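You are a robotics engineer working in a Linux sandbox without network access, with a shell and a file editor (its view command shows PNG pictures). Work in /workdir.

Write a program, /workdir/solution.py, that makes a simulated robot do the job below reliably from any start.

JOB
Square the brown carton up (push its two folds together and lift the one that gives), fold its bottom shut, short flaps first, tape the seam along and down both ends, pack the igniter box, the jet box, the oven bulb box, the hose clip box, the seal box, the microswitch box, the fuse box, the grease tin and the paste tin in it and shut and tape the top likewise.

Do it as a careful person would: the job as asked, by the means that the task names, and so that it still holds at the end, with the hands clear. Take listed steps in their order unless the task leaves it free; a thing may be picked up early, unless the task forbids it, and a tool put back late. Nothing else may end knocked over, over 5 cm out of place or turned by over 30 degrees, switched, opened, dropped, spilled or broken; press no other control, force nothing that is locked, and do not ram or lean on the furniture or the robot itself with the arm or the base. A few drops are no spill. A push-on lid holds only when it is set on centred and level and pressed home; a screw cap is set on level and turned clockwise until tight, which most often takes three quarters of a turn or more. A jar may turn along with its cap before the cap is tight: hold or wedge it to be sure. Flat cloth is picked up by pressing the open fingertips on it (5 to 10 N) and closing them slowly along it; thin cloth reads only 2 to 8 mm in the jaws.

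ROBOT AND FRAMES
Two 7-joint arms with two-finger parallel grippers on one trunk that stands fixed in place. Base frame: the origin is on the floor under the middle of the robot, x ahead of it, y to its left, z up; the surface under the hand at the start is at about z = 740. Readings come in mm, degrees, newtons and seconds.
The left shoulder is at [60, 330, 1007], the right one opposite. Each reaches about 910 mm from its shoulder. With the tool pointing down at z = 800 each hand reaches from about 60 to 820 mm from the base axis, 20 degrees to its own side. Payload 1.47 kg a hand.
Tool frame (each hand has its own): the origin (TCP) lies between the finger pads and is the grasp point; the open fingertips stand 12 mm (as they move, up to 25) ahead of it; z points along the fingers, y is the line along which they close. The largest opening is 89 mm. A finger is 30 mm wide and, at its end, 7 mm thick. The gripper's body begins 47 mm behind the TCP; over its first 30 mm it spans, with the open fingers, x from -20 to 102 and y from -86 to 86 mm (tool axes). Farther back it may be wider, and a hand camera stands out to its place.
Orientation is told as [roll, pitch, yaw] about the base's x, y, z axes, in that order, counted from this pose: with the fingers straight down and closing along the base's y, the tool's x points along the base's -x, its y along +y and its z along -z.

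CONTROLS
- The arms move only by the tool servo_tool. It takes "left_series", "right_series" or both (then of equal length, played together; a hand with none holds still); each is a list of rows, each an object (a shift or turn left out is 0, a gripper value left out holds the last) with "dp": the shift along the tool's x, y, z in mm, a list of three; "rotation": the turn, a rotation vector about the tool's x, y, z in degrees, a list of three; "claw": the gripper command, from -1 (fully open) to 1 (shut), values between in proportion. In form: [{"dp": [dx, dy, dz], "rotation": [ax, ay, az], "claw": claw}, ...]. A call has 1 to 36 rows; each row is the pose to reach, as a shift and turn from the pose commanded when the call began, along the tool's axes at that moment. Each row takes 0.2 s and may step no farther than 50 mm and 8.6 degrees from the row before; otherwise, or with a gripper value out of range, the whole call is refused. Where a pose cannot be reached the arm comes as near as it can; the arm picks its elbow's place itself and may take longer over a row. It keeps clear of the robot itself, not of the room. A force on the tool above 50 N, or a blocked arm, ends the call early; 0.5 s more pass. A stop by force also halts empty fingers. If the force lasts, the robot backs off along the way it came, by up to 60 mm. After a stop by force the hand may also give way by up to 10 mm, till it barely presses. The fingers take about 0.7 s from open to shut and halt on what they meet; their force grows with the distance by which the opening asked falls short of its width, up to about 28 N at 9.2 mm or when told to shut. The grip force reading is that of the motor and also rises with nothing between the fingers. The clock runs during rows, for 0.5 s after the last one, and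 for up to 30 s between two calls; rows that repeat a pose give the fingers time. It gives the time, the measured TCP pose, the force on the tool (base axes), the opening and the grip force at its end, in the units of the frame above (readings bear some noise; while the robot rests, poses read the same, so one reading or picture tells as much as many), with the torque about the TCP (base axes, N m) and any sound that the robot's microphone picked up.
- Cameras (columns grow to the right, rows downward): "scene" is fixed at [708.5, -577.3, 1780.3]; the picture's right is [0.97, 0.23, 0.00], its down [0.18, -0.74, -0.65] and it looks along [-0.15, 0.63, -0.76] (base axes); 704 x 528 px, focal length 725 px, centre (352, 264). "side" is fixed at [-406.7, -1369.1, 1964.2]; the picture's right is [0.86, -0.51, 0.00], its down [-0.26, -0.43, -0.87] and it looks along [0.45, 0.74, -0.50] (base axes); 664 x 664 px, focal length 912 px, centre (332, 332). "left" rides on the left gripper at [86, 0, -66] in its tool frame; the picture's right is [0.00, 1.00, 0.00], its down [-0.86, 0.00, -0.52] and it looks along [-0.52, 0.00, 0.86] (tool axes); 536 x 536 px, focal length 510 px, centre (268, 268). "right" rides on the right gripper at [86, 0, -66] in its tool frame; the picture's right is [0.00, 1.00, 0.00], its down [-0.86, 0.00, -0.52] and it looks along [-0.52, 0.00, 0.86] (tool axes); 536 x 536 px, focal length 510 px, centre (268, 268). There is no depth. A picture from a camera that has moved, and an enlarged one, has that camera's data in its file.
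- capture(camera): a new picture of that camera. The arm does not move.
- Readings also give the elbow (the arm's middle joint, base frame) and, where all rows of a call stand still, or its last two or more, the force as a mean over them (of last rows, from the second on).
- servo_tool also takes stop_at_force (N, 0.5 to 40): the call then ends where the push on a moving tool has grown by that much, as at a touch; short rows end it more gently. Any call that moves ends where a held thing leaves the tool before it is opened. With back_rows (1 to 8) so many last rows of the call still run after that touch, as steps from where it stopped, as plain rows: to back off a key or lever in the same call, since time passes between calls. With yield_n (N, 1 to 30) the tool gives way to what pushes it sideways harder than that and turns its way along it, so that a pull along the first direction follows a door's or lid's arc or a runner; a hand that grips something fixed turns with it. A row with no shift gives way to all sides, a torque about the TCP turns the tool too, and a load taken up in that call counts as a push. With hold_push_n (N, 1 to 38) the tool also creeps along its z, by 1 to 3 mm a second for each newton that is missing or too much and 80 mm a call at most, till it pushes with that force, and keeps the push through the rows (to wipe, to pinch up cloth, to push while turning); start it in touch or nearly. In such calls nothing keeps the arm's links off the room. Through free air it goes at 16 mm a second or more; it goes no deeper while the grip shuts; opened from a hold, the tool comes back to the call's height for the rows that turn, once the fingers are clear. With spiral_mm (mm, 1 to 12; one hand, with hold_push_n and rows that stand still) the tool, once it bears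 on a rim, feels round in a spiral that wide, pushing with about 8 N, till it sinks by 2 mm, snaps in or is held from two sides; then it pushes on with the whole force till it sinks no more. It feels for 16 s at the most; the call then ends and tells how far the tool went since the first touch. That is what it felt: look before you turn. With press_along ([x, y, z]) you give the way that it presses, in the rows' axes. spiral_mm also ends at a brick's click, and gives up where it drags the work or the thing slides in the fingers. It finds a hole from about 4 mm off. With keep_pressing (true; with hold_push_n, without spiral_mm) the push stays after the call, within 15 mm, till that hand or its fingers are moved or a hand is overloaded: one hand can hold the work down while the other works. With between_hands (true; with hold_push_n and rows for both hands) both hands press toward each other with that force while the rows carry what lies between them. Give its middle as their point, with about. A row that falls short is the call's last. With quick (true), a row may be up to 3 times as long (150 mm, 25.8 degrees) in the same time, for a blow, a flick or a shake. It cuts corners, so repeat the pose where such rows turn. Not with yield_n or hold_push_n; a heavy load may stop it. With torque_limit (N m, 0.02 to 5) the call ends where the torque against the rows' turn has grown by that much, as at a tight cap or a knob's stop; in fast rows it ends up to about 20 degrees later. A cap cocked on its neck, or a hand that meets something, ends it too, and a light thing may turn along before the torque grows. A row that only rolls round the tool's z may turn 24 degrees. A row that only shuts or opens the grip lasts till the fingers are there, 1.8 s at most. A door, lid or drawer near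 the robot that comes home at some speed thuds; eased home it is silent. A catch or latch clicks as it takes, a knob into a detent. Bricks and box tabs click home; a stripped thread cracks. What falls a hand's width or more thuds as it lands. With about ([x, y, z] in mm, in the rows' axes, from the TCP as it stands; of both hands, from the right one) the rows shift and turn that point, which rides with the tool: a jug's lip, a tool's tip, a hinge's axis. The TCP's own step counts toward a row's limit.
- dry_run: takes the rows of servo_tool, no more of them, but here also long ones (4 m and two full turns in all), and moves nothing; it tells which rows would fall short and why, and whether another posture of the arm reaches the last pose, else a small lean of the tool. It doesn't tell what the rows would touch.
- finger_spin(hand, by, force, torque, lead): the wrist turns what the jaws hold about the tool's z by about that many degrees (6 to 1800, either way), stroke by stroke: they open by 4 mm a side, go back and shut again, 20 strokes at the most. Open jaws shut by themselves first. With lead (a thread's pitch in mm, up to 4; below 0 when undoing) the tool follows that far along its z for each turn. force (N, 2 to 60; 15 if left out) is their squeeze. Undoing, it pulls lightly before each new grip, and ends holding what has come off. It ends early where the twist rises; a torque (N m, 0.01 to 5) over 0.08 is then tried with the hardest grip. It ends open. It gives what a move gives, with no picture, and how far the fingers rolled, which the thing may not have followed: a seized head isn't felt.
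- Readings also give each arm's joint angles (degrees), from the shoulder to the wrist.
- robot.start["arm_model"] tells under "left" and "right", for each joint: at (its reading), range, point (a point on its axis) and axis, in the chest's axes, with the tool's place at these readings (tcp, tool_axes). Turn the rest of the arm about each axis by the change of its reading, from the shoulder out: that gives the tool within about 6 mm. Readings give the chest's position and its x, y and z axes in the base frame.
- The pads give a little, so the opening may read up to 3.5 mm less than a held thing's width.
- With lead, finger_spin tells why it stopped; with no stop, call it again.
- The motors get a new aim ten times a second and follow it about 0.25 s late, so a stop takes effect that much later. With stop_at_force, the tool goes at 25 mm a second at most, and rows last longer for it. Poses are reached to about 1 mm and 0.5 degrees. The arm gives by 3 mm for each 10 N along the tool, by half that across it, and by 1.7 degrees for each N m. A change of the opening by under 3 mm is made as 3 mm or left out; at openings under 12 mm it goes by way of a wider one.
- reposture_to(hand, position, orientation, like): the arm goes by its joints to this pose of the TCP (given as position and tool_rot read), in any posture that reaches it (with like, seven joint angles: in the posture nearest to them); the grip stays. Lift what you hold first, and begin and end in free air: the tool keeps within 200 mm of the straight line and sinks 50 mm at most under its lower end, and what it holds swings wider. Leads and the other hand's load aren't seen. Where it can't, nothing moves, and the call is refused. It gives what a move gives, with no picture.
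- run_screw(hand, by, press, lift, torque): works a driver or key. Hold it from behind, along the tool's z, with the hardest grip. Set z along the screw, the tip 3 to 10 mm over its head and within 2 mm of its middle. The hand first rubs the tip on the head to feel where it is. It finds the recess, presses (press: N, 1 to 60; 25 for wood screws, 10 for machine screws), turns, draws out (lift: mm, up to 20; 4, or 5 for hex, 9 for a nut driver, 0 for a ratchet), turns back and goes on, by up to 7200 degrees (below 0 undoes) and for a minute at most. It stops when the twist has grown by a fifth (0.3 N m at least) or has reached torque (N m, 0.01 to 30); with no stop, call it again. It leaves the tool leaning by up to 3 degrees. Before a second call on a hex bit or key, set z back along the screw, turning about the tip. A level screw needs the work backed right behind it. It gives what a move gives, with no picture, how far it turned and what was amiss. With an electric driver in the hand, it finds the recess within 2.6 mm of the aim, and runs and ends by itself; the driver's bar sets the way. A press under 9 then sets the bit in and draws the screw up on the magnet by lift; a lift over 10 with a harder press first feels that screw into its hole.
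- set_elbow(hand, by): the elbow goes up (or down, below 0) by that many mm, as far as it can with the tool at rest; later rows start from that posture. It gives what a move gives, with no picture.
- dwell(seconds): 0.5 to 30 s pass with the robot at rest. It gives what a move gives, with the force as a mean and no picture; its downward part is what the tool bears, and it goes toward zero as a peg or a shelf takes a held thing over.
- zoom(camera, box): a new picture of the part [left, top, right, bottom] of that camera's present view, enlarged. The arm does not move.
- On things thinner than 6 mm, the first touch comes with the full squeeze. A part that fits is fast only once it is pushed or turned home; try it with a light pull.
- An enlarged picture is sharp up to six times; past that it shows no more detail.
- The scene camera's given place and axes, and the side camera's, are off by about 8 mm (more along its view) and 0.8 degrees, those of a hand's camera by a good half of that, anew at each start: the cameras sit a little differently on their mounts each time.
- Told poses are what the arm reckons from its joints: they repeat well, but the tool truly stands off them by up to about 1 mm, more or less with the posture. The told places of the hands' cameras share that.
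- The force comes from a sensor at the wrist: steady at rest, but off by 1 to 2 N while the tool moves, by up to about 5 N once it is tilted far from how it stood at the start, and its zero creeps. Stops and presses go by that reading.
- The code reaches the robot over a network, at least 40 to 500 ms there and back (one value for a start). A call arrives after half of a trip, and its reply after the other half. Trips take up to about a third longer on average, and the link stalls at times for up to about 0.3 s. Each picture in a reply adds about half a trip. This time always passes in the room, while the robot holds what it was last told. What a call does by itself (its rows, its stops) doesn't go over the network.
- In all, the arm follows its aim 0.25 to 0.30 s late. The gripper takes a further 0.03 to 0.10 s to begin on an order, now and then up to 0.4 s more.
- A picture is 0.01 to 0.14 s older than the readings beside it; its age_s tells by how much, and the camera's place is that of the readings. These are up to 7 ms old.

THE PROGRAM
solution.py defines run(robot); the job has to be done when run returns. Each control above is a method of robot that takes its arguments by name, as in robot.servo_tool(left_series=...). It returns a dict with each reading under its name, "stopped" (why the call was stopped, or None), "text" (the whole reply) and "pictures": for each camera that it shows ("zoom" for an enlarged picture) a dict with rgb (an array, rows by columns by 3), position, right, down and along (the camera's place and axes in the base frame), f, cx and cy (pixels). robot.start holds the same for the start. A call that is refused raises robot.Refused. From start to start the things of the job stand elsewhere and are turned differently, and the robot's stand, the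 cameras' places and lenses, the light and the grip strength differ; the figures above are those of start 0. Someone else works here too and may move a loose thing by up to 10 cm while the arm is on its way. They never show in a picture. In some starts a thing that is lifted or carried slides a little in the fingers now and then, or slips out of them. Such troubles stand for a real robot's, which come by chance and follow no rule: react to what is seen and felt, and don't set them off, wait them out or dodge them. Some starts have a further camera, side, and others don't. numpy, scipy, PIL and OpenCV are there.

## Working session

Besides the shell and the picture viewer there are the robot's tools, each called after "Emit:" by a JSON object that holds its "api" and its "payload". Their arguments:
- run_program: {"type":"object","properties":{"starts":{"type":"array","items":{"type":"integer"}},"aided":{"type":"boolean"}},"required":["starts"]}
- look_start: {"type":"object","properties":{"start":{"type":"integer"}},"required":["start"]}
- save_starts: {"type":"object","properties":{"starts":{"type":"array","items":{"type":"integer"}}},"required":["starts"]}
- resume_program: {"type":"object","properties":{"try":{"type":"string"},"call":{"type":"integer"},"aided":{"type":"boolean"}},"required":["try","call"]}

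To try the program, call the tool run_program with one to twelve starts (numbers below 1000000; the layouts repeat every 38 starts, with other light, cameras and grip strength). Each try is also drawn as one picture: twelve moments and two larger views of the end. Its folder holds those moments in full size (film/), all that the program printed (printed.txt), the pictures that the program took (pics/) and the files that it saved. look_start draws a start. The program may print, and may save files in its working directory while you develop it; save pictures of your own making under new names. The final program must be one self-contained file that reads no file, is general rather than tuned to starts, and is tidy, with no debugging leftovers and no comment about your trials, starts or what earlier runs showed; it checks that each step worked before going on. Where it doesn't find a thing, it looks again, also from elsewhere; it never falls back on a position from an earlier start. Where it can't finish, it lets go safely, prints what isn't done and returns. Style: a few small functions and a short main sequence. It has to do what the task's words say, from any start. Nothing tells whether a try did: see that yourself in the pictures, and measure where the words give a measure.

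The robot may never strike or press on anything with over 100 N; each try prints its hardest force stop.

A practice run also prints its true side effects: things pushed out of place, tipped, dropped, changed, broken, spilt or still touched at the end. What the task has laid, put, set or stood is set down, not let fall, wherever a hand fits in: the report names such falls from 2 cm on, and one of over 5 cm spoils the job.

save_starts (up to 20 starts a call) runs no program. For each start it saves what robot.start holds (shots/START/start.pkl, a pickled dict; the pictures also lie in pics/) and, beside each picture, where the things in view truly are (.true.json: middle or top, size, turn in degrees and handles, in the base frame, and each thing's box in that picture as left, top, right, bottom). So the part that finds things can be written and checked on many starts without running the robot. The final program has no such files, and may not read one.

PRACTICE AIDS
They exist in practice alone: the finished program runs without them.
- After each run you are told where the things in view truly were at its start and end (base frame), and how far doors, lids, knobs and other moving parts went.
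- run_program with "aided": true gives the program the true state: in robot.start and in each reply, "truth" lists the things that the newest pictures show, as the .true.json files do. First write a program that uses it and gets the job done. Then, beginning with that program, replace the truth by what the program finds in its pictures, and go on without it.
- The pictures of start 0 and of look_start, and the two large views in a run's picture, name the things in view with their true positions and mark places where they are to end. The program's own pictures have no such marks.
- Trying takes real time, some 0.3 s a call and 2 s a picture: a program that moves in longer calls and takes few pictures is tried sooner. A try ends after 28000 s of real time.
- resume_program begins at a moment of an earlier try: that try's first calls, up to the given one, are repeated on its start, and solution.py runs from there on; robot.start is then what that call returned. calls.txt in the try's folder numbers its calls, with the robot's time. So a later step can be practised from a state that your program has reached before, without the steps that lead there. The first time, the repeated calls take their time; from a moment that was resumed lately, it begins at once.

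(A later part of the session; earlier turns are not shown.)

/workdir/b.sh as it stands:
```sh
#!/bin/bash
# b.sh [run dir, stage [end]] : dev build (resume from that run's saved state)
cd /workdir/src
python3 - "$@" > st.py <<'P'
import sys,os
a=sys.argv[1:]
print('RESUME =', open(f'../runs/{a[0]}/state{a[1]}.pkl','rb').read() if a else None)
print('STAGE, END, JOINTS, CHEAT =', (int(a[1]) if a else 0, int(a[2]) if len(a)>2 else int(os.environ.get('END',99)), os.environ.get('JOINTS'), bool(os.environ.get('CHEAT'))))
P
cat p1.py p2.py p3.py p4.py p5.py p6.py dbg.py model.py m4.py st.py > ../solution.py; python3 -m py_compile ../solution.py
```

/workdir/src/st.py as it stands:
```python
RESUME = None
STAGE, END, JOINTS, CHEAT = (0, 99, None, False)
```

```bash
cd /workdir && cat src/p1.py
```

```text
"""Square a flat carton up, shut and tape its bottom, pack nine things in it, shut and tape its top."""
import collections
import contextlib
import functools
import itertools

import cv2
import numpy as np
from scipy.ndimage import gaussian_filter1d, map_coordinates
from scipy.optimize import least_squares
from scipy.spatial.transform import Rotation as Rot

X, Y, Z = np.eye(3)
TABLE = 740.0
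CLEAR = TABLE + 305                     # a hand this high passes over everything
DOWN = np.diag([-1.0, 1.0, -1.0])       # the tool's axes at roll = pitch = yaw = 0
HANDS = ("left", "right")
SHOULDER = {"left": np.array([60.0, 330, 1007]), "right": np.array([60.0, -330, 1007])}
WRIST, WRIST_OFFSET = 247.0, 76.0       # from the TCP back to the wrist, and from there aside to the forearm
REACH = 632.0                           # from the shoulder to the forearm's end, with the elbow still bent


class Trouble(Exception):
    """A step did not work."""


class Slipped(Trouble):
    """What a hand carried has left it."""


# ---------------------------------------------------------------- geometry

def vec(*values):
    return np.array(values, float)


def unit(v):
    return np.asarray(v, float) / np.linalg.norm(v)


def cos(degrees):
    return np.cos(np.radians(degrees))


def sin(degrees):
    return np.sin(np.radians(degrees))


def turned(axis, degrees):
    return Rot.from_rotvec(unit(axis) * degrees, degrees=True).as_matrix()


def heading(degrees):
    return vec(cos(degrees), sin(degrees), 0)


def bearing(v):
    return np.degrees(np.arctan2(v[1], v[0]))


def wrap(angle, period=360):
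    return (angle + period / 2) % period - period / 2


def axes(z, x):
    """Tool axes with the fingers along z and the camera on the side x."""
    z = unit(z)
    x = unit(x - z * (x @ z))
    return np.c_[x, np.cross(z, x), z]


def leaning(inward, tilt, down=-Z):
    """Tool axes with the fingers tilted toward inward and the camera on the outer side."""
    return axes(down * cos(tilt) + inward * sin(tilt), -inward)


def tip(width):
    """How far the fingertips stand ahead of the TCP at an opening."""
    return np.interp(width, [0, 30, 44, 58, 75, 89], [24.5, 24.3, 23, 21, 17, 12])


def placed(point, rotation, local):
    """The pose that brings a point of the tool to a point of the room."""
    return point - rotation @ local, rotation


def shifted(pose, by):
    return pose[0] + by, pose[1]


def apart(one, other):
    """How far two poses differ, in mm plus five for each degree."""
    return np.linalg.norm(one[0] - other[0]) + 5 * np.degrees(Rot.from_matrix(one[1].T @ other[1]).magnitude())


def stretch(hand, pose):
    """How far the arm has to stretch for a pose."""
    arm = pose[0] - WRIST * pose[1][:, 2] - SHOULDER[hand]
    return np.hypot(arm @ pose[1][:, 2], np.linalg.norm(np.cross(arm, pose[1][:, 2])) - WRIST_OFFSET)


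def eased(hand, pose, pivot=tip(0) * Z):
    """The pose, tilted about a point of the tool toward the shoulder as far as the arm's reach needs."""
    point = pose[0] + pose[1] @ pivot
    axis = np.cross(pose[1] @ (pivot + WRIST * Z), point - SHOULDER[hand])
    for tilt in range(60):
        tilted = placed(point, turned(axis, tilt) @ pose[1], pivot)
        if stretch(hand, tilted) < REACH:
            break
    return tilted


def above(poses, height=CLEAR):
    return {hand: eased(hand, (vec(*p[:2], max(height, p[2])), r)) for hand, (p, r) in poses.items()}


def swing_twist(hand, pose):
    """A pose as position, swing away from straight down and twist of the wrist from its middle."""
    position, rotation = pose
    axis = np.cross(-Z, rotation[:, 2])
    swing = axis / max(np.linalg.norm(axis), 1e-9) * np.arccos(np.clip(-rotation[2, 2], -1, 1))
    camera = bearing(Rot.from_rotvec(-swing).apply(rotation[:, 0]))
    outward = bearing(position - WRIST * rotation[:, 2] - SHOULDER[hand])
    return np.r_[position, np.degrees(swing), outward + wrap(camera - outward)], outward


def straight(hand, start, goal, seventh=0):
    """Both ends of a straight move, with the twist counted so that the last joint (now at seventh) stays in range."""
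    (a, outward), (b, _) = swing_twist(hand, start), swing_twist(hand, goal)
    twist = seventh * (1 if hand == "left" else -1)
    if min(abs(twist), abs(a[6] - outward)) > 130:
        a[6] = outward + twist + wrap(a[6] - outward - twist)
    if apart((0, start[1]), (0, goal[1])) < 80:
        b[6] = a[6] + wrap(b[6] - a[6])
    return a, b


def route(start, goals, step, turn, seventh=None):
    """Lists of poses, by hand, that lead straight through the goals at step mm and turn degrees a row."""
    paths = {hand: [] for hand in goals[0]}
    for goal in goals:
        ends = {hand: straight(hand, start[hand], goal[hand], seventh[hand] if seventh else 0) for hand in paths}
        count = max(max(np.linalg.norm((b - a)[:3]) / step, (np.linalg.norm((b - a)[3:6]) + abs(b[6] - a[6])) / turn)
                    for a, b in ends.values())
        for hand, (a, b) in ends.items():
            paths[hand] += [(v[:3], Rot.from_rotvec(v[3:6], degrees=True).as_matrix() @ turned(Z, v[6] + 180) @ DOWN)
                            for v in np.linspace(a, b, int(count) + 2)[1:]]
        start, seventh = goal, None
    return paths


# ---------------------------------------------------------------- motion

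class Arm:
    """An arm's kinematics, to foresee the postures through which its controller will take it."""

    def __init__(self, hand, model, chest):
        self.hand, self.side = hand, 1 if hand == "left" else -1
        self.at, self.limits, self.axes = (np.array(model[key]) for key in ("at", "range", "axis"))
        self.points = np.array([*model["point"], model["tcp"]]) + chest
        self.tool = Rot.from_matrix(np.array(model["tool_axes"]).T).as_matrix()

    def chain(self, joints):
        """A point on each joint's axis and last the TCP, the joints' axes, and the tool's axes."""
        frames = [np.eye(3)]
        for turn in Rot.from_rotvec(self.axes * (joints - self.at)[:, None], degrees=True).as_matrix():
            frames.append(frames[-1] @ turn)
        links = np.einsum("kij,kj->ki", frames[1:], np.diff(self.points, axis=0))
        return (np.cumsum([self.points[0], *links], axis=0), np.einsum("kij,kj->ki", frames[1:], self.axes),
                frames[-1] @ self.tool)

    def reach(self, joints, pose, rounds=6):
        """The joint angles that the least motion leads to, and by how many mm they miss the pose."""
        for _ in range(rounds):
            points, shafts, tool = self.chain(joints)
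            error = np.r_[(pose[0] - points[7]) / 300, Rot.from_matrix(pose[1] @ tool.T).as_rotvec()]
            if np.linalg.norm(error) < 0.002:
                break
            rates = np.c_[np.cross(shafts, points[7] - points[:7]) / 300, shafts]
            change = np.degrees(rates @ np.linalg.solve(rates.T @ rates + 0.0003 * np.eye(6), error))
            joints = joints + change * min(1, 20 / abs(change).max())
        return joints, 300 * np.linalg.norm(error)

    def strain(self, joints, up=0 * Z):
        """Grows as a joint nears its stop, the elbow folds up, sinks or sticks out, or the tool's direction up tips over."""
        points, _, tool = self.chain(joints)
        out = points[3, 1] - 345 if self.hand == "left" else (-470 - points[3, 1]) / 2
        margin = np.minimum(joints - self.limits[:, 0], self.limits[:, 1] - joints).min()
        return max(0, 4 * (12 - margin), 10 * (joints[3] - 168), out, (1120 - points[3, 2]) / 2, -30 - 150 * (tool @ up)[2])

    def way(self, now, goal, step):
        """Postures that lead from now to goal without the hand sinking. A wrist that turns over is held straight."""
        stages, lowest = [now, goal], min(self.chain(joints)[0][7, 2] for joints in (now, goal)) - 10
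        if abs(now[4] - goal[4]) > 100:
            stages[1:1] = [np.r_[joints[:5], 10, joints[6]] for joints in stages]
        for first, last in zip(stages, stages[1:]):
            for joints in np.linspace(first, last, int((abs(last - first) / (1, 1, 1, 1, 1, 1, 3)).max() / step) + 2)[1:]:
                while self.chain(joints)[0][7, 2] < lowest and joints[3] > 60:
                    joints[3] -= 4
                yield joints

    def strains(self, first, path):
        """The strains along a path. It is run several times with a jitter, for a straight wrist may turn either way."""
        noise = np.random.default_rng(0)
        for jitter in (0, 1, 1, 1):
            joints, straightest = first, 90
            for pose in path:
                before, (joints, miss) = joints, self.reach(joints + noise.normal(0, jitter, 7), pose)
                straightest = min(straightest, joints[5])
                yield max(5 * (miss - 1), self.strain(joints), (abs(joints - before).max() - 15) / 2)
            if straightest > 25:
                return

    def posture(self, now, path, up):
        """The posture at the path's first pose from which the arm follows the rest with the least strain."""
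        twisted, outward = swing_twist(self.hand, path[0])
        best = np.inf, now
        for (fifth, sixth), inward in itertools.product([(0, 60), (0, -30), (110, 40), (-110, 40)], [0, 25, -25, 50, -50, 75]):
            seed = vec(inward - self.side * outward, 20, -inward, 100, fifth, sixth,
                       wrap(self.side * (twisted[6] - outward) - fifth))
            first = self.reach(seed, path[0], 30)[0]
            cost, twist = 0, (abs(first[2]) + abs(first[4])) / 20
            for strain in itertools.chain((self.strain(joints, up) for joints in self.way(now, first, 20)),
                                          self.strains(first, path)):
                cost = max(cost, strain + twist)
                if cost > best[0]:
                    break
            best = min(best, (cost, first), key=lambda pair: pair[0])
            if best[0] < 4:
                break
        if best[0] > 25: say("strain", self.hand, round(best[0]), best[1].round())  #D
        return best[1]


class Bot:
    """Keeps track of both hands' commanded poses and moves them in the base frame."""

    def __init__(self, robot):
        self.robot, self.heard, self.width, self.carrying = robot, "", {}, None
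        self.last = robot.start
        if "arm_model" not in self.last: import pickle; self.last = dict(robot.dwell(seconds=0.5), arm_model=pickle.loads(MODEL))  #D
        self.arms = {hand: Arm(hand, self.last["arm_model"][hand], self.last["chest position"]) for hand in HANDS}
        self.aim = {hand: self.pose(hand) for hand in HANDS}
        self.mounts = {hand: calibrate(robot.start["pictures"][hand], self.pose(hand)) for hand in HANDS} if not RESUME else {}

    def pose(self, hand):
        rotation = Rot.from_euler("xyz", self.last[hand + "_tool_rot"], degrees=True).as_matrix()
        return vec(*self.last[hand + "_position"]), rotation @ DOWN

    def joints(self, hand):
        return vec(*self.last[hand + "_joint angles"])

    def force(self, hand):
        return vec(*self.last[hand + "_wrist_force"])

    def opening(self, hand):
        return self.last[hand + "_grip_width"]

    def note(self, reply):
        self.last = reply
        if "heard" in reply["text"] and set(reply["text"].split("heard:")[1].split("\n")[0].replace(",", " ").split()) - {"rip"}: log(self, "SOUND")  #D
        self.heard += " ".join(line for line in reply["text"].splitlines() if "heard" in line)

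    def wait(self, seconds):
        self.note(self.robot.dwell(seconds=seconds))

    def look(self, hand):
        reply = self.robot.capture(camera=hand)
        keep(self, hand, reply)  #D
        return View(reply["pictures"][hand], self.mounts[hand])

    def rows(self, hand, path):
        position, rotation = self.aim[hand]
        claw = {"claw": float(np.clip(1 - self.width[hand] / 44.5, -1, 1))} if hand in self.width else {}
        return [dict(dp=(rotation.T @ (p - position)).tolist(),
                     rotation=Rot.from_matrix(rotation.T @ r).as_rotvec(degrees=True).tolist(), **claw)
                for p, r in path]

    def play(self, paths, **options):
        """Plays equally long lists of poses. Returns at a touch that was asked for; other stops raise Trouble."""
        first, count = 0, len(next(iter(paths.values())))
        while first < count:
            part = {hand: path[first:first + 36] for hand, path in paths.items()}
            before = self.last, dict(self.aim)  #D
            resting = {hand: self.pose(hand) for hand in HANDS if hand not in part}
            self.note(self.robot.servo_tool(**{hand + "_series": self.rows(hand, part[hand]) for hand in part}, **options))
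            stopped = self.last["stopped"]
            record(self, before, part)  #D
            if (stopped and "as was asked" not in stopped) or "of reach" in self.last["text"]: log(self, "STOP")  #D
            for hand in resting if stopped else ():     # a stop also takes the push out of a resting hand
                paths, self.aim[hand] = {**paths, hand: [self.aim[hand]] * count}, resting[hand]
            for hand, path in part.items():
                miss = np.linalg.norm(self.pose(hand)[0] - path[-1][0]) * (hand + " hand out of reach" in self.last["text"])
                self.aim[hand] = self.pose(hand) if stopped or miss > 3 else path[-1]
                stopped = stopped or (miss > 9 and f"the {hand} hand could not reach its goal")
            if not stopped:
                first += 36
            elif "as was asked" in stopped:
                return
            else:
                self.stop(stopped)
                first += int(np.argmin([sum(apart(self.aim[hand], part[hand][row]) for hand in part)
                                        for row in range(min(36, count - first))]))

    def stop(self, reason):
        """Raises what a stop means. It means nothing if empty fingers merely left what they had pressed on."""
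        if "left the tool" not in reason:
            raise Trouble(reason)
        if self.carrying and self.last[self.carrying + "_grasp_force"] < 3 or f"{self.carrying} hand" in reason:
            self.carrying = None
            raise Slipped(reason)

    def move(self, *goals, step=40, turn=7, widths=None, **options):
        """Goes straight through the goals, each a dict of poses by hand, at step mm and turn degrees a row."""
        self.width.update(widths or {})
        self.play(route(self.aim, goals, step, turn, {hand: self.joints(hand)[6] for hand in HANDS}), **options)

    def approach(self, *goals, newtons=8, **options):
        """A move on which nothing should be in the way."""
        self.move(*goals, step=5, stop_at_force=newtons, **options)
        if self.last["stopped"]:
            raise Trouble("something was in the hand's way")

    def grip(self, hand, width):
        self.width[hand] = width
        self.play({hand: [self.aim[hand]] * 3})

    def lift(self, *hands, height=CLEAR):
        self.move(above({hand: self.aim[hand] for hand in hands}, height), step=25)

    def press(self, hand, toward, newtons, unloaded, give):
        """Moves the hand along toward till it pushes that hard; returns how far it went. give is in mm a newton."""
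        total = 0.0
        for _ in range(6):
            missing = newtons + (self.force(hand) - unloaded) @ toward
            if abs(missing) < 0.1 * newtons:
                return total
            total += give * missing
            self.move({hand: shifted(self.aim[hand], give * missing * toward)}, step=3)
            if hand == "right": log(self, f"  press {total:.1f}")  #D
        if abs(newtons + (self.force(hand) - unloaded) @ toward) > 0.4 * newtons:
            raise Trouble(f"the {hand} hand did not meet the carton")
        return total

    def fly(self, goal, *later, widths=None):
        """Goes by the joints from one high pose to another, into a posture that suits the later goals too."""
        for hand, path in route(goal, (goal, *later), 25, 5).items():
            arm, now = self.arms[hand], self.joints(hand)
            up = GUN_GRIP[2] * (self.carrying == hand == "right")
            for joints in arm.way(now, arm.posture(now, path, up), 45):
                points, _, tool = arm.chain(joints)
                self.reposture(hand, (points[7], tool), joints)
        self.move(goal, widths=widths)

    def reposture(self, hand, pose, joints):
        orientation = Rot.from_matrix(pose[1] @ DOWN).as_euler("xyz", degrees=True)
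        try:
            self.note(self.robot.reposture_to(hand=hand, position=pose[0].tolist(), orientation=orientation.tolist(),
                                              like=joints.tolist()))
        except self.robot.Refused as refusal:
            say("refused", hand, joints.round(), self.joints(hand), refusal)  #D
            return
        self.aim[hand] = pose
        if self.last["stopped"]:
            self.aim = {hand: self.pose(hand) for hand in HANDS}
            self.stop(self.last["stopped"])

    def let_go(self):
        """Sets down what a hand carries, right where it is, and backs off."""
        hand, self.carrying = self.carrying, None
        if hand:
            with contextlib.suppress(Trouble):
                self.move({hand: shifted(self.aim[hand], (TABLE - self.aim[hand][0][2]) * Z)}, step=5, stop_at_force=4)
                self.grip(hand, self.opening(hand) + 8)
        self.back_off()

    def back_off(self):
        """Draws both hands back along their fingers and lifts them, as far as they will go."""
        low = {hand: shifted(pose, -40 * pose[1][:, 2]) for hand, pose in self.aim.items() if pose[0][2] < CLEAR}
        with contextlib.suppress(Trouble):
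            self.move(low or self.aim, step=10)
        for hand in HANDS:
            with contextlib.suppress(Trouble):
                self.lift(hand)

    def park(self, *hands):
        """Lifts the hands and takes them aside."""
        self.lift(*hands)
        self.fly({hand: (vec(450, 300 if hand == "left" else -330, CLEAR + 40), axes(-Z, X)) for hand in hands})
```

```bash
cd /workdir && cat src/p3.py src/p4.py; cat src/dbg.py src/m4.py
```

```text
# ---------------------------------------------------------------- the carton

class Carton:
    """The carton in some form and place. In its frame a runs toward the robot and c across to the right."""

    def __init__(self, place, form):
        self.place, self.form = place, form
        self.a, self.c = heading(place[2]), heading(place[2] + 90)
        self.top = BOTTOM_UP if form.lower == OPEN else UPRIGHT
        self.middle = HALF_LONG if form.stand == "on end" else self.top - HIGH / 2 - CARD / 2

    def at(self, a, c, height):
        return put(vec(a, c, height), self.place)

    def with_flaps(self, upper):
        return Carton(self.place, self.form._replace(upper=upper))


def find_carton(bot, *guesses):
    """Which of the guessed cartons is there, and where exactly."""
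    for twist, distance in ((100, 450), (40, 500), (-70, 520), (100, 600)):
        view = watch(bot, "left", guesses[0].at(0, 0, guesses[0].middle + 30), distance, twist)
        matches = [view.find(carton_shape(guess.form), TAN, guess.place, 120, 24) for guess in guesses]
        for match, guess in zip(matches, guesses): judge("carton", match, guess.form)  #D
        best = int(np.argmax([match.score for match in matches]))
        if CHEAT: return cheat(bot, guesses[0], matches[0])  #D
        if matches[best].score > SURE["carton"]:
            return Carton(matches[best].place, guesses[best].form)
    raise Trouble("the carton was not found in the form that it should have")


def work(bot, box, goal, step, *details):
    """Does a step that should make the carton into goal; looks whether it did, and tries again if not."""
    for _ in range(3):
        try:
            step(bot, box, goal, *details)
        except Trouble as trouble:
            print(f"{step.__name__}: {trouble}")
            log(bot, f"TROUBLE {trouble}")  #D
            bot.back_off()
        bot.park("right")
        box = find_carton(bot, goal, box)
        if box.form == goal.form:
            return box
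    raise Trouble("the carton did not take the form that it should have")


def square_up(bot, flat, _):
    """Pushes the folds together till the carton opens, bends it past square and stands it on a short wall."""
    def folds(left, right, left_tilt, right_tilt, depth):
        corner = vec(-15, 0, tip(36) - depth)
        return dict(left=placed(left, leaning(flat.c, left_tilt), corner),
                    right=placed(right, leaning(-flat.c, right_tilt), corner))

    def level(gap, height, tilt=0):
        return folds(flat.at(0, -gap / 2, height), flat.at(0, gap / 2, height), tilt, tilt, 0)

    def bent(foot, long_slope, short_slope, left_tilt, right_tilt, back=0):
        left = flat.at(0, foot - LONG * cos(long_slope), 5 + LONG * sin(long_slope))
        right = flat.at(0, foot + WIDE * cos(short_slope), 5 + WIDE * sin(short_slope))
        squeeze = 3 * unit(right - left) - back * flat.c
        return folds(left + squeeze, right - squeeze, left_tilt, right_tilt, 14)

    bot.fly(above(level(320, 0), TABLE + 250), level(382, 3, -8), level(305, 100), bent(-60, 75, 53, 10, 30),
            bent(-60, 90, 18, 15, 32), widths=dict(left=36, right=36))
    bot.move(level(320, 64))
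    bot.move(level(320, 18, -8), level(386, 18, -8), level(382, 18, -8), step=6)    # this makes room for the fingers
    bot.approach(level(382, 3, -8))
    log(bot, "at folds")  #D
    bot.move(level(368, 2, -6), level(353, 2), level(353, 79), level(305, 102), step=6)
    log(bot, "popped")  #D
    bot.move(level(305, 88), step=4)        # the carton meets the table, and the fingers slide farther down the folds
    log(bot, "sunk")  #D
    bot.move(bent(0, 35, 55, 0, 0), bent(-30, 55, 60, 10, 15), bent(-60, 75, 53, 10, 30), step=10)
    bot.wait(8)
    log(bot, "bent")  #D
    bot.move(bent(-60, 90, 38, 10, 32), bent(-60, 90, 18, 15, 32), step=8)
    log(bot, "stood")  #D
    bot.move(dict(right=shifted(bot.aim["right"], 25 * flat.c - 20 * Z)), dict(right=shifted(bot.aim["right"], 60 * flat.c)), step=5)
    log(bot, "right off")  #D
    bot.move(dict(left=shifted(bot.aim["left"], -40 * flat.c)), step=3)
    log(bot, "left off")  #D
    bot.lift(*HANDS)


def clasp(point, across, roll, gap):
    """Both hands' poses with the fingertips on the long walls, rolled about the line between them."""
    down, corner = turned(across, roll) @ -Z, vec(-15, 0, tip(72))
    return {hand: placed(point - (HALF_WIDE + gap) * inward, leaning(inward, 31, down), corner)
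            for hand, inward in (("left", across), ("right", -across))}


def tumble(bot, start, end, a, up, least):
    """Lifts the carton between the hands, rolls it a quarter turn away from the robot and sets it down.

    a and up tell where the hands take it, from the middle of its walls; they begin rolled by least or more."""
    first, last = start.at(a, 0, start.middle + up), end.at(-up, 0, end.middle + a)
    top = [vec(*point[:2], TABLE + 210) for point in (first, last)]
    roll = next((roll for roll in range(least, 75, 2) if all(
        stretch(hand, pose) < REACH for hand, pose in clasp(top[1], end.c, roll - 90, 30).items())), 75)
    beside, clear = clasp(first, start.c, roll, 30), clasp(last, end.c, roll - 90, 18)
    path = [clasp(top[0] + k * (top[1] - top[0]), unit(start.c + k * (end.c - start.c)), roll - 90 * k, -6)
            for k in np.linspace(0, 1, 19)]
    bot.fly(above(beside), beside, clasp(first, start.c, roll, -6), *path, clear, above(clear), widths=dict(left=72, right=72))
    bot.approach(beside)
    bot.move(clasp(first, start.c, roll, -6), step=5)
    log(bot, f"clasped {roll}")  #D
    bot.move(*path, clasp(last + 15 * Z, end.c, roll - 90, -6), step=15)
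    log(bot, "rolled")  #D
    bot.move(clasp(last, end.c, roll - 90, -6), step=4)
    log(bot, "down")  #D
    bot.move(clear, step=6)
    bot.lift(*HANDS)


def shift(bot, start, end):
    """Takes the carton between the hands and sets it down a little aside."""
    def both(box, gap, up=0):
        return clasp(box.at(0, 0, box.middle + 15 + up), box.c, 15, gap)

    bot.fly(above(both(start, 30)), both(start, 30), both(end, 18), widths=dict(left=72, right=72))
    bot.approach(both(start, 30))
    bot.move(both(start, -6), both(start, -6, 6), both(end, -6, 6), step=5, turn=3)
    log(bot, "shifted")  #D
    bot.move(both(end, -6), both(end, 18), step=5)
    bot.lift(*HANDS)


def fold_short_flaps(bot, box, _):
    """Folds both short flaps in at once, and so far past level that they spring back to level."""
    top, hinge, reach, past = box.top, LONG / 2 + CARD / 2, 50, 62

    def both(a, height):
        return {hand: eased(hand, placed(box.at(end * a, 0, top - 4 + height), axes(-Z, -box.a if end < 0 else box.a), tip(0) * Z))
                for hand, end in (("left", 1), ("right", -1))}

    arc = [both(hinge + 17 - reach * sin(angle), reach * cos(angle)) for angle in (-15, 0, 20, 40, 60)]
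    deep = both(hinge - 15 - reach * cos(past), -reach * sin(past))
    bot.fly(above(arc[0], TABLE + top + 125), arc[0], deep, widths=dict(left=0, right=0))
    bot.approach(arc[0])
    bot.move(*arc[1:], both(70, 0), both(70, -30), deep, step=6)
    bot.wait(6)
    log(bot, "short")  #D
    bot.move(both(70, -30), both(70, 30), both(110, 100), step=10)
    bot.lift(*HANDS)
    log(bot, "short rest")  #D


def fold_long_flaps(bot, box, _):
    """Folds both long flaps shut; they spring half open again."""
    top, start = box.top, box.form.upper[1] - 17

    def both(angle, away=0):
        poses = {}
        for hand, outward in (("left", -box.c), ("right", box.c)):
            flap, rotation = Z * cos(angle) - outward * sin(angle), leaning(-outward, 30)
            point = 50 * flap if angle > -30 else FLAP * flap + 20 * rotation[:, 2]     # a low flap rides on the shank
            point = box.at(0, 0, top - CARD / 2) + (HALF_WIDE - CARD / 2 + away) * outward + point
            poses[hand] = placed(point + 2 * (outward * cos(angle) + Z * sin(angle)), rotation, vec(-15, 0, tip(0)))
        return poses

    outside = both(start, 20 if start < -30 else 5)
    bot.fly(above(outside, TABLE + top + 125), outside, both(82), widths=dict(left=0, right=0))
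    bot.approach(outside)
    bot.move(*map(both, np.linspace(start, 30, 6)), step=6)
    log(bot, "long 30")  #D
    bot.move(*map(both, (45, 60, 75, 82)), step=6)
    bot.wait(4)
    log(bot, "long")  #D
    bot.lift(*HANDS)
    log(bot, "long rest")  #D


def spread_long_flaps(bot, box, _):
    """Bends both long flaps outward, so that a hand fits into the carton."""
    def both(out, height):
        return {hand: eased(hand, placed(box.at(0, side * (WIDE / 2 + out), UPRIGHT + height),
                                         leaning(-side * box.c, 15), tip(0) * Z))
                for hand, side in (("left", -1), ("right", 1))}

    bot.fly(above(both(-30, 110)), both(42, -14), widths=dict(left=0, right=0))
    bot.move(both(-30, 110))
    bot.approach(both(-30, 52))
    bot.move(both(-5, 50), both(15, 40), both(32, 22), both(42, 0), both(42, -14), step=6)
    bot.wait(5)
    log(bot, "spread")  #D
    bot.move(both(42, 0), both(30, 30), both(10, 100), step=10)
    bot.lift(*HANDS)
    log(bot, "spread rest")  #D


# ---------------------------------------------------------------- taping

GUN_GRIP = axes(X * sin(46) - Z * cos(46), X)   # at this lean the handle rests against the palm and cannot pivot


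def find_gun(bot, guess):
    return seek(bot, "right", "tape gun", gun_shape(), RED + ORANGE, guess, 150, 45, 400)


def gun_grip(place):
    return put(HANDLE + GUN_HEIGHT * Z, place), turned(Z, place[2]) @ GUN_GRIP


def take_gun(bot, place):
    """Grips the gun by its handle and lifts it."""
    pose = gun_grip(place)
    bot.fly(above(dict(right=pose), TABLE + 250), dict(right=shifted(pose, 100 * Z)), dict(right=pose), widths=dict(right=46))
    bot.move(dict(right=shifted(pose, 100 * Z)), step=20)
    match = bot.look("right").find(gun_shape(), RED + ORANGE, place, 15, 6)
    judge("tape gun", match)  #D
    if match.score < SURE["tape gun"]:
        raise Trouble("the tape gun is no longer where it was")
    pose = gun_grip(vec(*match.place[:2], place[2]))
    bot.move(dict(right=shifted(pose, 50 * Z)), step=15)
    bot.approach(dict(right=pose))
    bot.grip("right", 0)
    log(bot, f"gun {bot.opening('right')} {bot.last['right_grasp_force']}")  #D
    if abs(bot.opening("right") - 22) > 3:
        bot.grip("right", 46)
        raise Trouble("the hand did not close on the gun's handle")
    bot.carrying = "right"
    bot.look("right")  #D
    bot.move(dict(right=shifted(pose, 60 * Z)), step=8)
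    bot.move(above(dict(right=pose), TABLE + 250), step=20)


def lay_gun(bot, place):
    pose = gun_grip(place)
    bot.fly(above(dict(right=pose), TABLE + 250), dict(right=shifted(pose, 100 * Z)), dict(right=pose))
    bot.move(dict(right=shifted(pose, 100 * Z)), dict(right=shifted(pose, 30 * Z)), step=20)
    bot.move(dict(right=shifted(pose, -1 * Z)), step=4, stop_at_force=6)
    bot.carrying = None
    bot.grip("right", 46)
    bot.move(dict(right=shifted(pose, 100 * Z)), step=15)


def return_gun(bot, home):
    """Lays the gun back, and looks whether it lies there."""
    for _ in range(4):
        try:
            if not bot.carrying:
                bot.lift("right")
                place = find_gun(bot, home)
                if np.hypot(*(place - home)[:2]) < 25 and abs(place[2] - home[2]) < 15:
                    return
                take_gun(bot, place)
            lay_gun(bot, home)
        except Slipped:
            bot.grip("right", 46)
    raise Trouble("the tape gun could not be laid back")


def holding(box, top, a, height, tilt):
    """The left hand's pose with a finger on each long flap, astride the seam."""
    return dict(left=placed(box.at(a, 0, top + height), leaning(-box.a, tilt) @ turned(Z, 180), vec(0, 0, tip(70))))


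def hold_shut(bot, box, top, a, tilt):
    unloaded = bot.force("left")
    bot.move(holding(box, top, a, 0, tilt), step=8)
    bot.press("left", -Z, 18, unloaded, 0.4)
    log(bot, "held")  #D


def let_go_of_flaps(bot, box):
    bot.move(dict(left=shifted(bot.aim["left"], 45 * Z)), step=6, widths=dict(left=76))
    bot.move(dict(left=shifted(bot.aim["left"], 25 * Z - 170 * box.c)))


def tape_seam(bot, box):
    """Rolls tape up the far end, along the seam and down the near end, and cuts it there."""
    def roller(a, height, pitch, c=0):
        forward = -Z * cos(pitch) - box.a * sin(pitch)
        gun = np.c_[forward, np.cross(box.c, forward), box.c]
        return dict(right=(box.at(a, c, top + height) + gun @ (HANDLE - ROLLER), gun @ GUN_GRIP))

    top, wall = box.top, HALF_LONG + ROLLER_RADIUS
    aside = [dict(left=shifted(holding(box, top, a, 70, tilt)["left"], -170 * box.c)) for a, tilt in ((80, 20), (-40, 0))]
    bot.fly(above(holding(box, top, 80, 75, 20)), holding(box, top, 80, 0, 20), *aside, holding(box, top, -40, 0, 0),
            widths=dict(left=70))
    bot.move(holding(box, top, 80, 75, 20))
    hold_shut(bot, box, top, 80, 20)
    bot.fly(roller(-wall - 15, 40, 0, 150), roller(-wall, -55, 0), roller(-wall, 9, 0), roller(-40, 9, 18),
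            roller(95, 5, 50), roller(wall, -59, 52), roller(wall + 40, -60, 34), roller(wall + 40, 40, 34))
    bot.move(roller(-wall - 15, -10, 0), roller(-wall - 15, -55, 0), step=25, turn=5)
    bot.wait(0.5)
    bot.look("right")  #D
    unloaded = bot.force("right")
    log(bot, "free")  #D
    bot.move(roller(-wall + 4, -55, 0), step=4)
    wall -= 4 + bot.press("right", box.a, 5.4, unloaded, 1.5)
    bot.move(roller(-wall, -8, 0), step=5)
    log(bot, "far top")  #D
    bot.move(roller(-wall, 0, 0), roller(-wall + 2, 6, 0), roller(-108, 9, 2), roller(-96, 9, 5), step=3)
    log(bot, "on top")  #D
    face = 9 - bot.press("right", -Z, 8, unloaded, 0.35)
    bot.move(roller(-72, face, 5), step=6)
    let_go_of_flaps(bot, box)
    log(bot, "left off")  #D
    bot.move(roller(-40, face - 1, 18), roller(30, face - 4, 40), step=6, turn=4)
    log(bot, "middle")  #D
    bot.move(roller(95, face - 6, 50), step=6, turn=4)
    log(bot, "near")  #D
    bot.move({"left": shifted(holding(box, top, -40, 45, 0)["left"], -170 * box.c)}, holding(box, top, -40, 45, 0),
             widths=dict(left=70))
    hold_shut(bot, box, top, -40, 0)
    wall = HALF_LONG + ROLLER_RADIUS
    bot.move(roller(wall + 2, face - 6, 52), step=3)
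    log(bot, "over")  #D
    wall -= 8
    bot.move(roller(wall + 8, -7, 52), roller(wall, -9, 52), roller(wall, -12, 52), step=3)
    log(bot, "round")  #D
    wall -= bot.press("right", -box.a, 6.5, unloaded, 1.0)
    def real():  #D
        p, r = bot.pose("right"); g = r @ GUN_GRIP.T; q = p + g @ (ROLLER - HANDLE) - box.at(0, 0, top)  #D
        return f"real {q @ box.a:.1f} {q[2]:.1f} {np.degrees(np.arctan2(-g[:, 0] @ box.a, -g[2, 0])):.1f}"  #D
    bot.move(roller(wall, -59, 52), step=5)
    log(bot, "deep " + real())  #D
    for depth in (-59, -50):
        bot.heard = ""
        for pitch in (46, 42, 38, 34):
            blade = (BLADE - ROLLER) @ vec(sin(pitch), cos(pitch), 0) - ROLLER_RADIUS
            bot.move(roller(wall + max(0, blade), depth, pitch), turn=2)
            log(bot, f"cut {pitch} " + real())  #D
            if "snap" in bot.heard:
                break
        bot.move(roller(HALF_LONG + 25, depth, pitch), step=6)
        if "snap" in bot.heard:
            break
        bot.move(roller(HALF_LONG + 25, -50, 42), step=6)
    bot.move(roller(HALF_LONG + 55, -60, 34), step=6)
    log(bot, "off")  #D
    bot.look("right")  #D
    let_go_of_flaps(bot, box)
    bot.park("left")
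    bot.move(roller(HALF_LONG + 55, 60, 34), roller(60, 60, 15, 170), step=25, turn=5)


def tape_length(bot, box, end):
    """How far the tape reaches down the near wall (end 1) or the far wall (end -1)."""
    focus = LENS + 260 * SIGHT
    pose = placed(box.at(end * HALF_LONG, 0, box.top - 30), axes(-Z, end * box.a), focus)
    hand = "right" if end > 0 else min(HANDS, key=lambda hand: stretch(hand, pose))
    bot.fly(above({hand: pose}), {hand: eased(hand, pose, focus)}, widths={hand: 89})
    bot.move({hand: eased(hand, pose, focus)})
    view, depths = bot.look(hand), np.arange(10, 90)
    bot.park(hand)
    on, off = (np.median([view.sample(view.hsv.transpose(2, 0, 1), 1, view.project(box.at(end * HALF_LONG, c, box.top) - depths[:, None] * Z), 0)
                          for c in spots], 0) for spots in ((-12, -6, 0, 6, 12), (-50, -40, 40, 50)))
    say("sat", end, (on[::6] * 100).astype(int), (off[::16] * 100).astype(int))  #D
    return depths[np.argmin(np.r_[on - off > 0.08, False][1:])]


def tape(bot, box, _, gun):
    """Fetches the gun, tapes the seam and lays the gun back. gun is its place, which is kept up to date."""
    gun[:] = find_gun(bot, gun)
    try:
        take_gun(bot, gun)
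        tape_seam(bot, box)
    except Trouble as trouble:
        log(bot, f"TROUBLE {trouble}")  #D
        bot.back_off()
        bot.park("left")
        if bot.carrying or isinstance(trouble, Slipped):
            return_gun(bot, gun)
        raise
    return_gun(bot, gun)

def say(*a):
    with open('log.txt', 'a') as f: print(*a, file=f)

def T(r): return {t['name'].replace('brown carton ', ''): t for t in r['truth']}
def log(b, tag=''):
    r = b.last; t = T(r) if 'truth' in r else {}; c = t.get('brown carton')
    s = ' '.join(f"{k.replace('bottom','b').replace('top','t').replace(' flap','').replace(' ','_')}={v['now']:.0f}" for k, v in t.items() if 'now' in v and (abs(v['now'] - 90) > 2.5 if 'wall' in k else abs(v['now']) > 2 and abs(v['now'] - 90.3) > 1.5))
    for h in HANDS:
        e = b.pose(h)[0] - b.aim[h][0]; a = np.degrees(Rot.from_matrix(b.pose(h)[1] @ b.aim[h][1].T).magnitude())
        if np.linalg.norm(e) > 6 or a > 3: s += f' ERR-{h[0]}{np.round(e).astype(int).tolist()}/{a:.0f}'
    if r['left_elbow'][1] > 400 or r['right_elbow'][1] < -480: s += f" ELB{r['left_elbow']}{r['right_elbow']}"
    extra = [l[:330] for l in r['text'].split('\n') if not l.startswith(('time_s', 'left_', 'right_', 'chest', 'left joints', 'right joints'))]
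    if JOINTS: s += ' J' + str([round(x) for x in r[JOINTS + '_joint angles']])
    f = lambda h: ','.join(f'{x:.0f}' for x in b.force(h))
    say(f"#{COUNT(b)} {tag} F {f('left')} | {f('right')} {s}", (*[round(x) for x in c['centre']], round(c['yaw']), round(c['tilt'])) if c else '', *extra)
def COUNT(b): return round(b.last['time_s'])
JOINTS = None
def snap(b, point, r, cams=('side',)):
    for cam in cams:
        try: p = b.robot.capture(camera=cam)['pictures'][cam]
        except b.robot.Refused: continue
        d = point - p['position']; z = d @ p['along']; u, v, k = p['cx'] + p['f'] * (d @ p['right']) / z, p['cy'] + p['f'] * (d @ p['down']) / z, p['f'] * r / z
        b.robot.zoom(camera=cam, box=[int(max(0, u - k)), int(max(0, v - k)), int(u + k), int(v + k)])
def record(b, before, part):
    import pickle
    with open('rec.pkl', 'ab') as f:
        for h in part: pickle.dump((h, before[0][h + '_joint angles'], before[1][h], part[h], b.last[h + '_joint angles'], b.last[h + '_elbow'], b.last['stopped'], b.last['time_s']), f)

SEEN = {}
def keep(b, hand, reply):
    import pickle
    SEEN.clear(); SEEN.update(T(reply) if 'truth' in reply else {}); SEEN['n'] = keep.n = getattr(keep, 'n', 0) + 1
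    p = dict(reply['pictures'][hand]); p['rgb'] = cv2.imencode('.png', p['rgb'])[1]
    with open('looks.pkl', 'ab') as f: pickle.dump(('look', keep.n, hand, p, b.mounts[hand].copy(), dict(SEEN), b.pose(hand), b.last['time_s']), f)
def true_place(name, like, form=None):
    if name == 'tape gun': name = 'red tape gun'
    if name != 'carton':
        t = SEEN.get(name); return t and vec(*t['centre'][:2], like[2] if 'tin' in name else like[2] + wrap(t['yaw'] - like[2], 180))
    c, k = SEEN.get('brown carton'), SEEN.get('back wall')
    if not c: return None
    p = vec(*c['centre'])
    if p[2] < 750: return vec(*(p + 75 * heading(c['yaw']))[:2], like[2] + wrap(c['yaw'] - 90 - like[2], 180))
    if k: q = vec(*k['centre']); return vec(*((p + q) / 2)[:2], like[2] + wrap(bearing(q - p) - 90 - like[2], 180))
    yaw = like[2] + wrap(c['yaw'] - like[2], 90)
    return vec(*(p + 76.8 * heading(yaw + 90) * np.sign((vec(*like[:2], 0) - p) @ heading(yaw + 90)))[:2], yaw)
def judge(name, match, form=None):
    import pickle
    t = true_place(name, match.place, form); e = None if t is None else match.place - t
    with open('looks.pkl', 'ab') as f: pickle.dump(('fit', SEEN['n'], name, form and tuple(form), match.score, match.place, t), f)
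    if name in ITEMS and not form and (match.score < 0.8 and (e is None or abs(e).max() > 20) or match.score > 0.95 and e is not None and abs(e).max() < 2.5): return
    say(f"   see {SEEN['n']} {name} {form[1:] if form else ''} {match.score:.2f}", match.place.round() if e is None else 'err %.1f %.1f %.1f' % tuple(e))
def cheat(b, guess, match):
    t = true_place('carton', guess.place)
    return Carton(match.place if t is None or abs(match.place - t).max() < 6 else t, guess.form)
def inside(box):
    for k, t in SEEN.items():
        if k in ITEMS: d = vec(*t['centre']) - box.at(0, 0, 0); say('  in', k, np.round([d @ box.a, d @ box.c, d[2] - ITEMS[k].size[2] / 2]), ITEMS[k].slot, t.get('tilt'))

def resume(bot, steps):
    import pickle
    S = pickle.loads(RESUME); bot.mounts = S['mounts']; del steps[:STAGE]
    return Room(Carton(S['flat'], FLAT), S['gun'], S['foot']), Carton(S['box'][0], Form(*S['box'][1]))
def stage(bot, room, box, k):
    import pickle
    say('== stage', k, 'at', bot.last['time_s'])
    pickle.dump(dict(mounts=bot.mounts, box=(box.place, tuple(box.form)), flat=room.flat.place, gun=room.gun, foot=room.board), open(f'state{k}.pkl', 'wb'))
    return k <= END
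```

```bash
cd /workdir && ./b.sh && cat dev/sum.py && cat v/x1.py | head -40
```

```text
import sys,re,glob
for d in sorted(glob.glob(f'/workdir/runs/{sys.argv[1]}*')):
    if len(sys.argv)>2 and d.split('start')[1] not in sys.argv[2:]: continue
    print('=====',d[14:]); st=0; out=[]; last=None
    for l in open(d+'/log.txt'):
        l=l.rstrip(); m=None
        if l.startswith('== stage'): st=int(l.split()[2]); continue
        short=re.sub(r'ERR-\S+ |F \S+ \| \S+ ','',l)
        if re.search('TROUBLE|STOP|SLIPPED|poor|other slot|room -|thud|ELB',l) and 'SOUND' not in l: m=short[:230]
        elif l.startswith('refused'): m='refused '+l.split()[1]
        elif l.startswith('strain') and int(l.split()[2])>45: m=l[:18]
        elif l.startswith('LENGTHS'): m=' '.join(re.findall(r'\d+(?=\))',l)) or l; m='LEN '+m
        elif 'short rest' in l and re.search(r'(left|right)_[tb]=',l): m='rest '+' '.join(re.findall(r'(?:left|right)_[tb]=\S+',l))
        elif ' picked ' in l and float(l.split()[3])<5: m='missed'
        elif '  down ' in l and not -5<=float(l.split()[2])<=3: m=short[:40]
        elif ' gun ' in l and l[0]=='#' and st==2: m='grip '+l.split()[3]
        elif ' cut ' in l and 'snap' in l and 'cut 42' not in l: m=short[:34]
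        elif l.startswith('  in '):
            v=[float(x) for x in re.findall(r'-?\d+\.?\d*',l.split('[',1)[1])]
            if max(abs(v[0]-v[3]),abs(v[1]-v[4]))>7 or len(v)>5 and v[5]>12: m=l[2:]
        elif 'see' in l and ('carton' in l or 'gun' in l):
            k=l.split()[1]; sc=re.search(r' (-?\d\.\d\d) ',l); e=re.search(r'err (\S+) (\S+) (\S+)',l)
            if k!=last:
                first=float(sc[1])
                if e and (max(abs(float(e[1])),abs(float(e[2])))>5.5 or abs(float(e[3]))>2) or first<(0.62 if 'carton' in l else 0.85): m=l.strip()
            elif float(sc[1])>first-0.04: m=f'see {k} close {first} vs {sc[1]}'
            last=k
        elif 'see' in l and 'err' in l:
            sc=float(re.search(r' (-?\d\.\d\d) ',l)[1]); e=[abs(float(x)) for x in l.split()[-3:]]
            if sc>0.9 and max(e)>5: m=l.strip()
        if m: out.append(f'{st}:{m}')
    print(' | '.join(out)); print('last stage',st, open(d+'/printed.txt').read()[-300:].strip())

def run(robot):
    bot = Bot(robot); room, flat = resume(bot, [])
    across, corner = flat.c, vec(-15, 0, tip(36) - 6)
    def folds(left, right, left_tilt=0, right_tilt=0):
        return dict(left=placed(left, leaning(across, left_tilt), corner), right=placed(right, leaning(-across, right_tilt), corner))
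    def bent(foot, long_slope, short_slope, left_tilt, right_tilt, back=0):
        left = flat.at(0, foot - LONG * cos(long_slope), 5 + LONG * sin(long_slope))
        right = flat.at(0, foot + WIDE * cos(short_slope), 5 + WIDE * sin(short_slope))
        squeeze = 3 * unit(right - left) - back * across
        return folds(left + squeeze, right - squeeze, left_tilt, right_tilt)
    def see(tag):
        r = robot.capture(camera='scene'); t = T(r); bot.last = dict(bot.last, truth=r['truth'])
        log(bot, tag); p = r['pictures']['scene']; d = flat.at(0, 0, 120) - p['position']; z = d @ p['along']; u, v = int(p['cx'] + p['f'] * (d @ p['right']) / z), int(p['cy'] + p['f'] * (d @ p['down']) / z)
        robot.zoom(camera='scene', box=[u - 130, v - 130, u + 130, min(528, v + 130)])
    see('bent'); bot.move(bent(-60, 90, 38, 10, 32), step=10); see('38'); bot.move(bent(-60, 90, 18, 20, 32, 8), step=10); see('18')
    bot.move(dict(left=shifted(bot.aim["left"], -30 * across), right=shifted(bot.aim["right"], 50 * across)), step=15); see('out')
    bot.lift(*HANDS); see('up')
```

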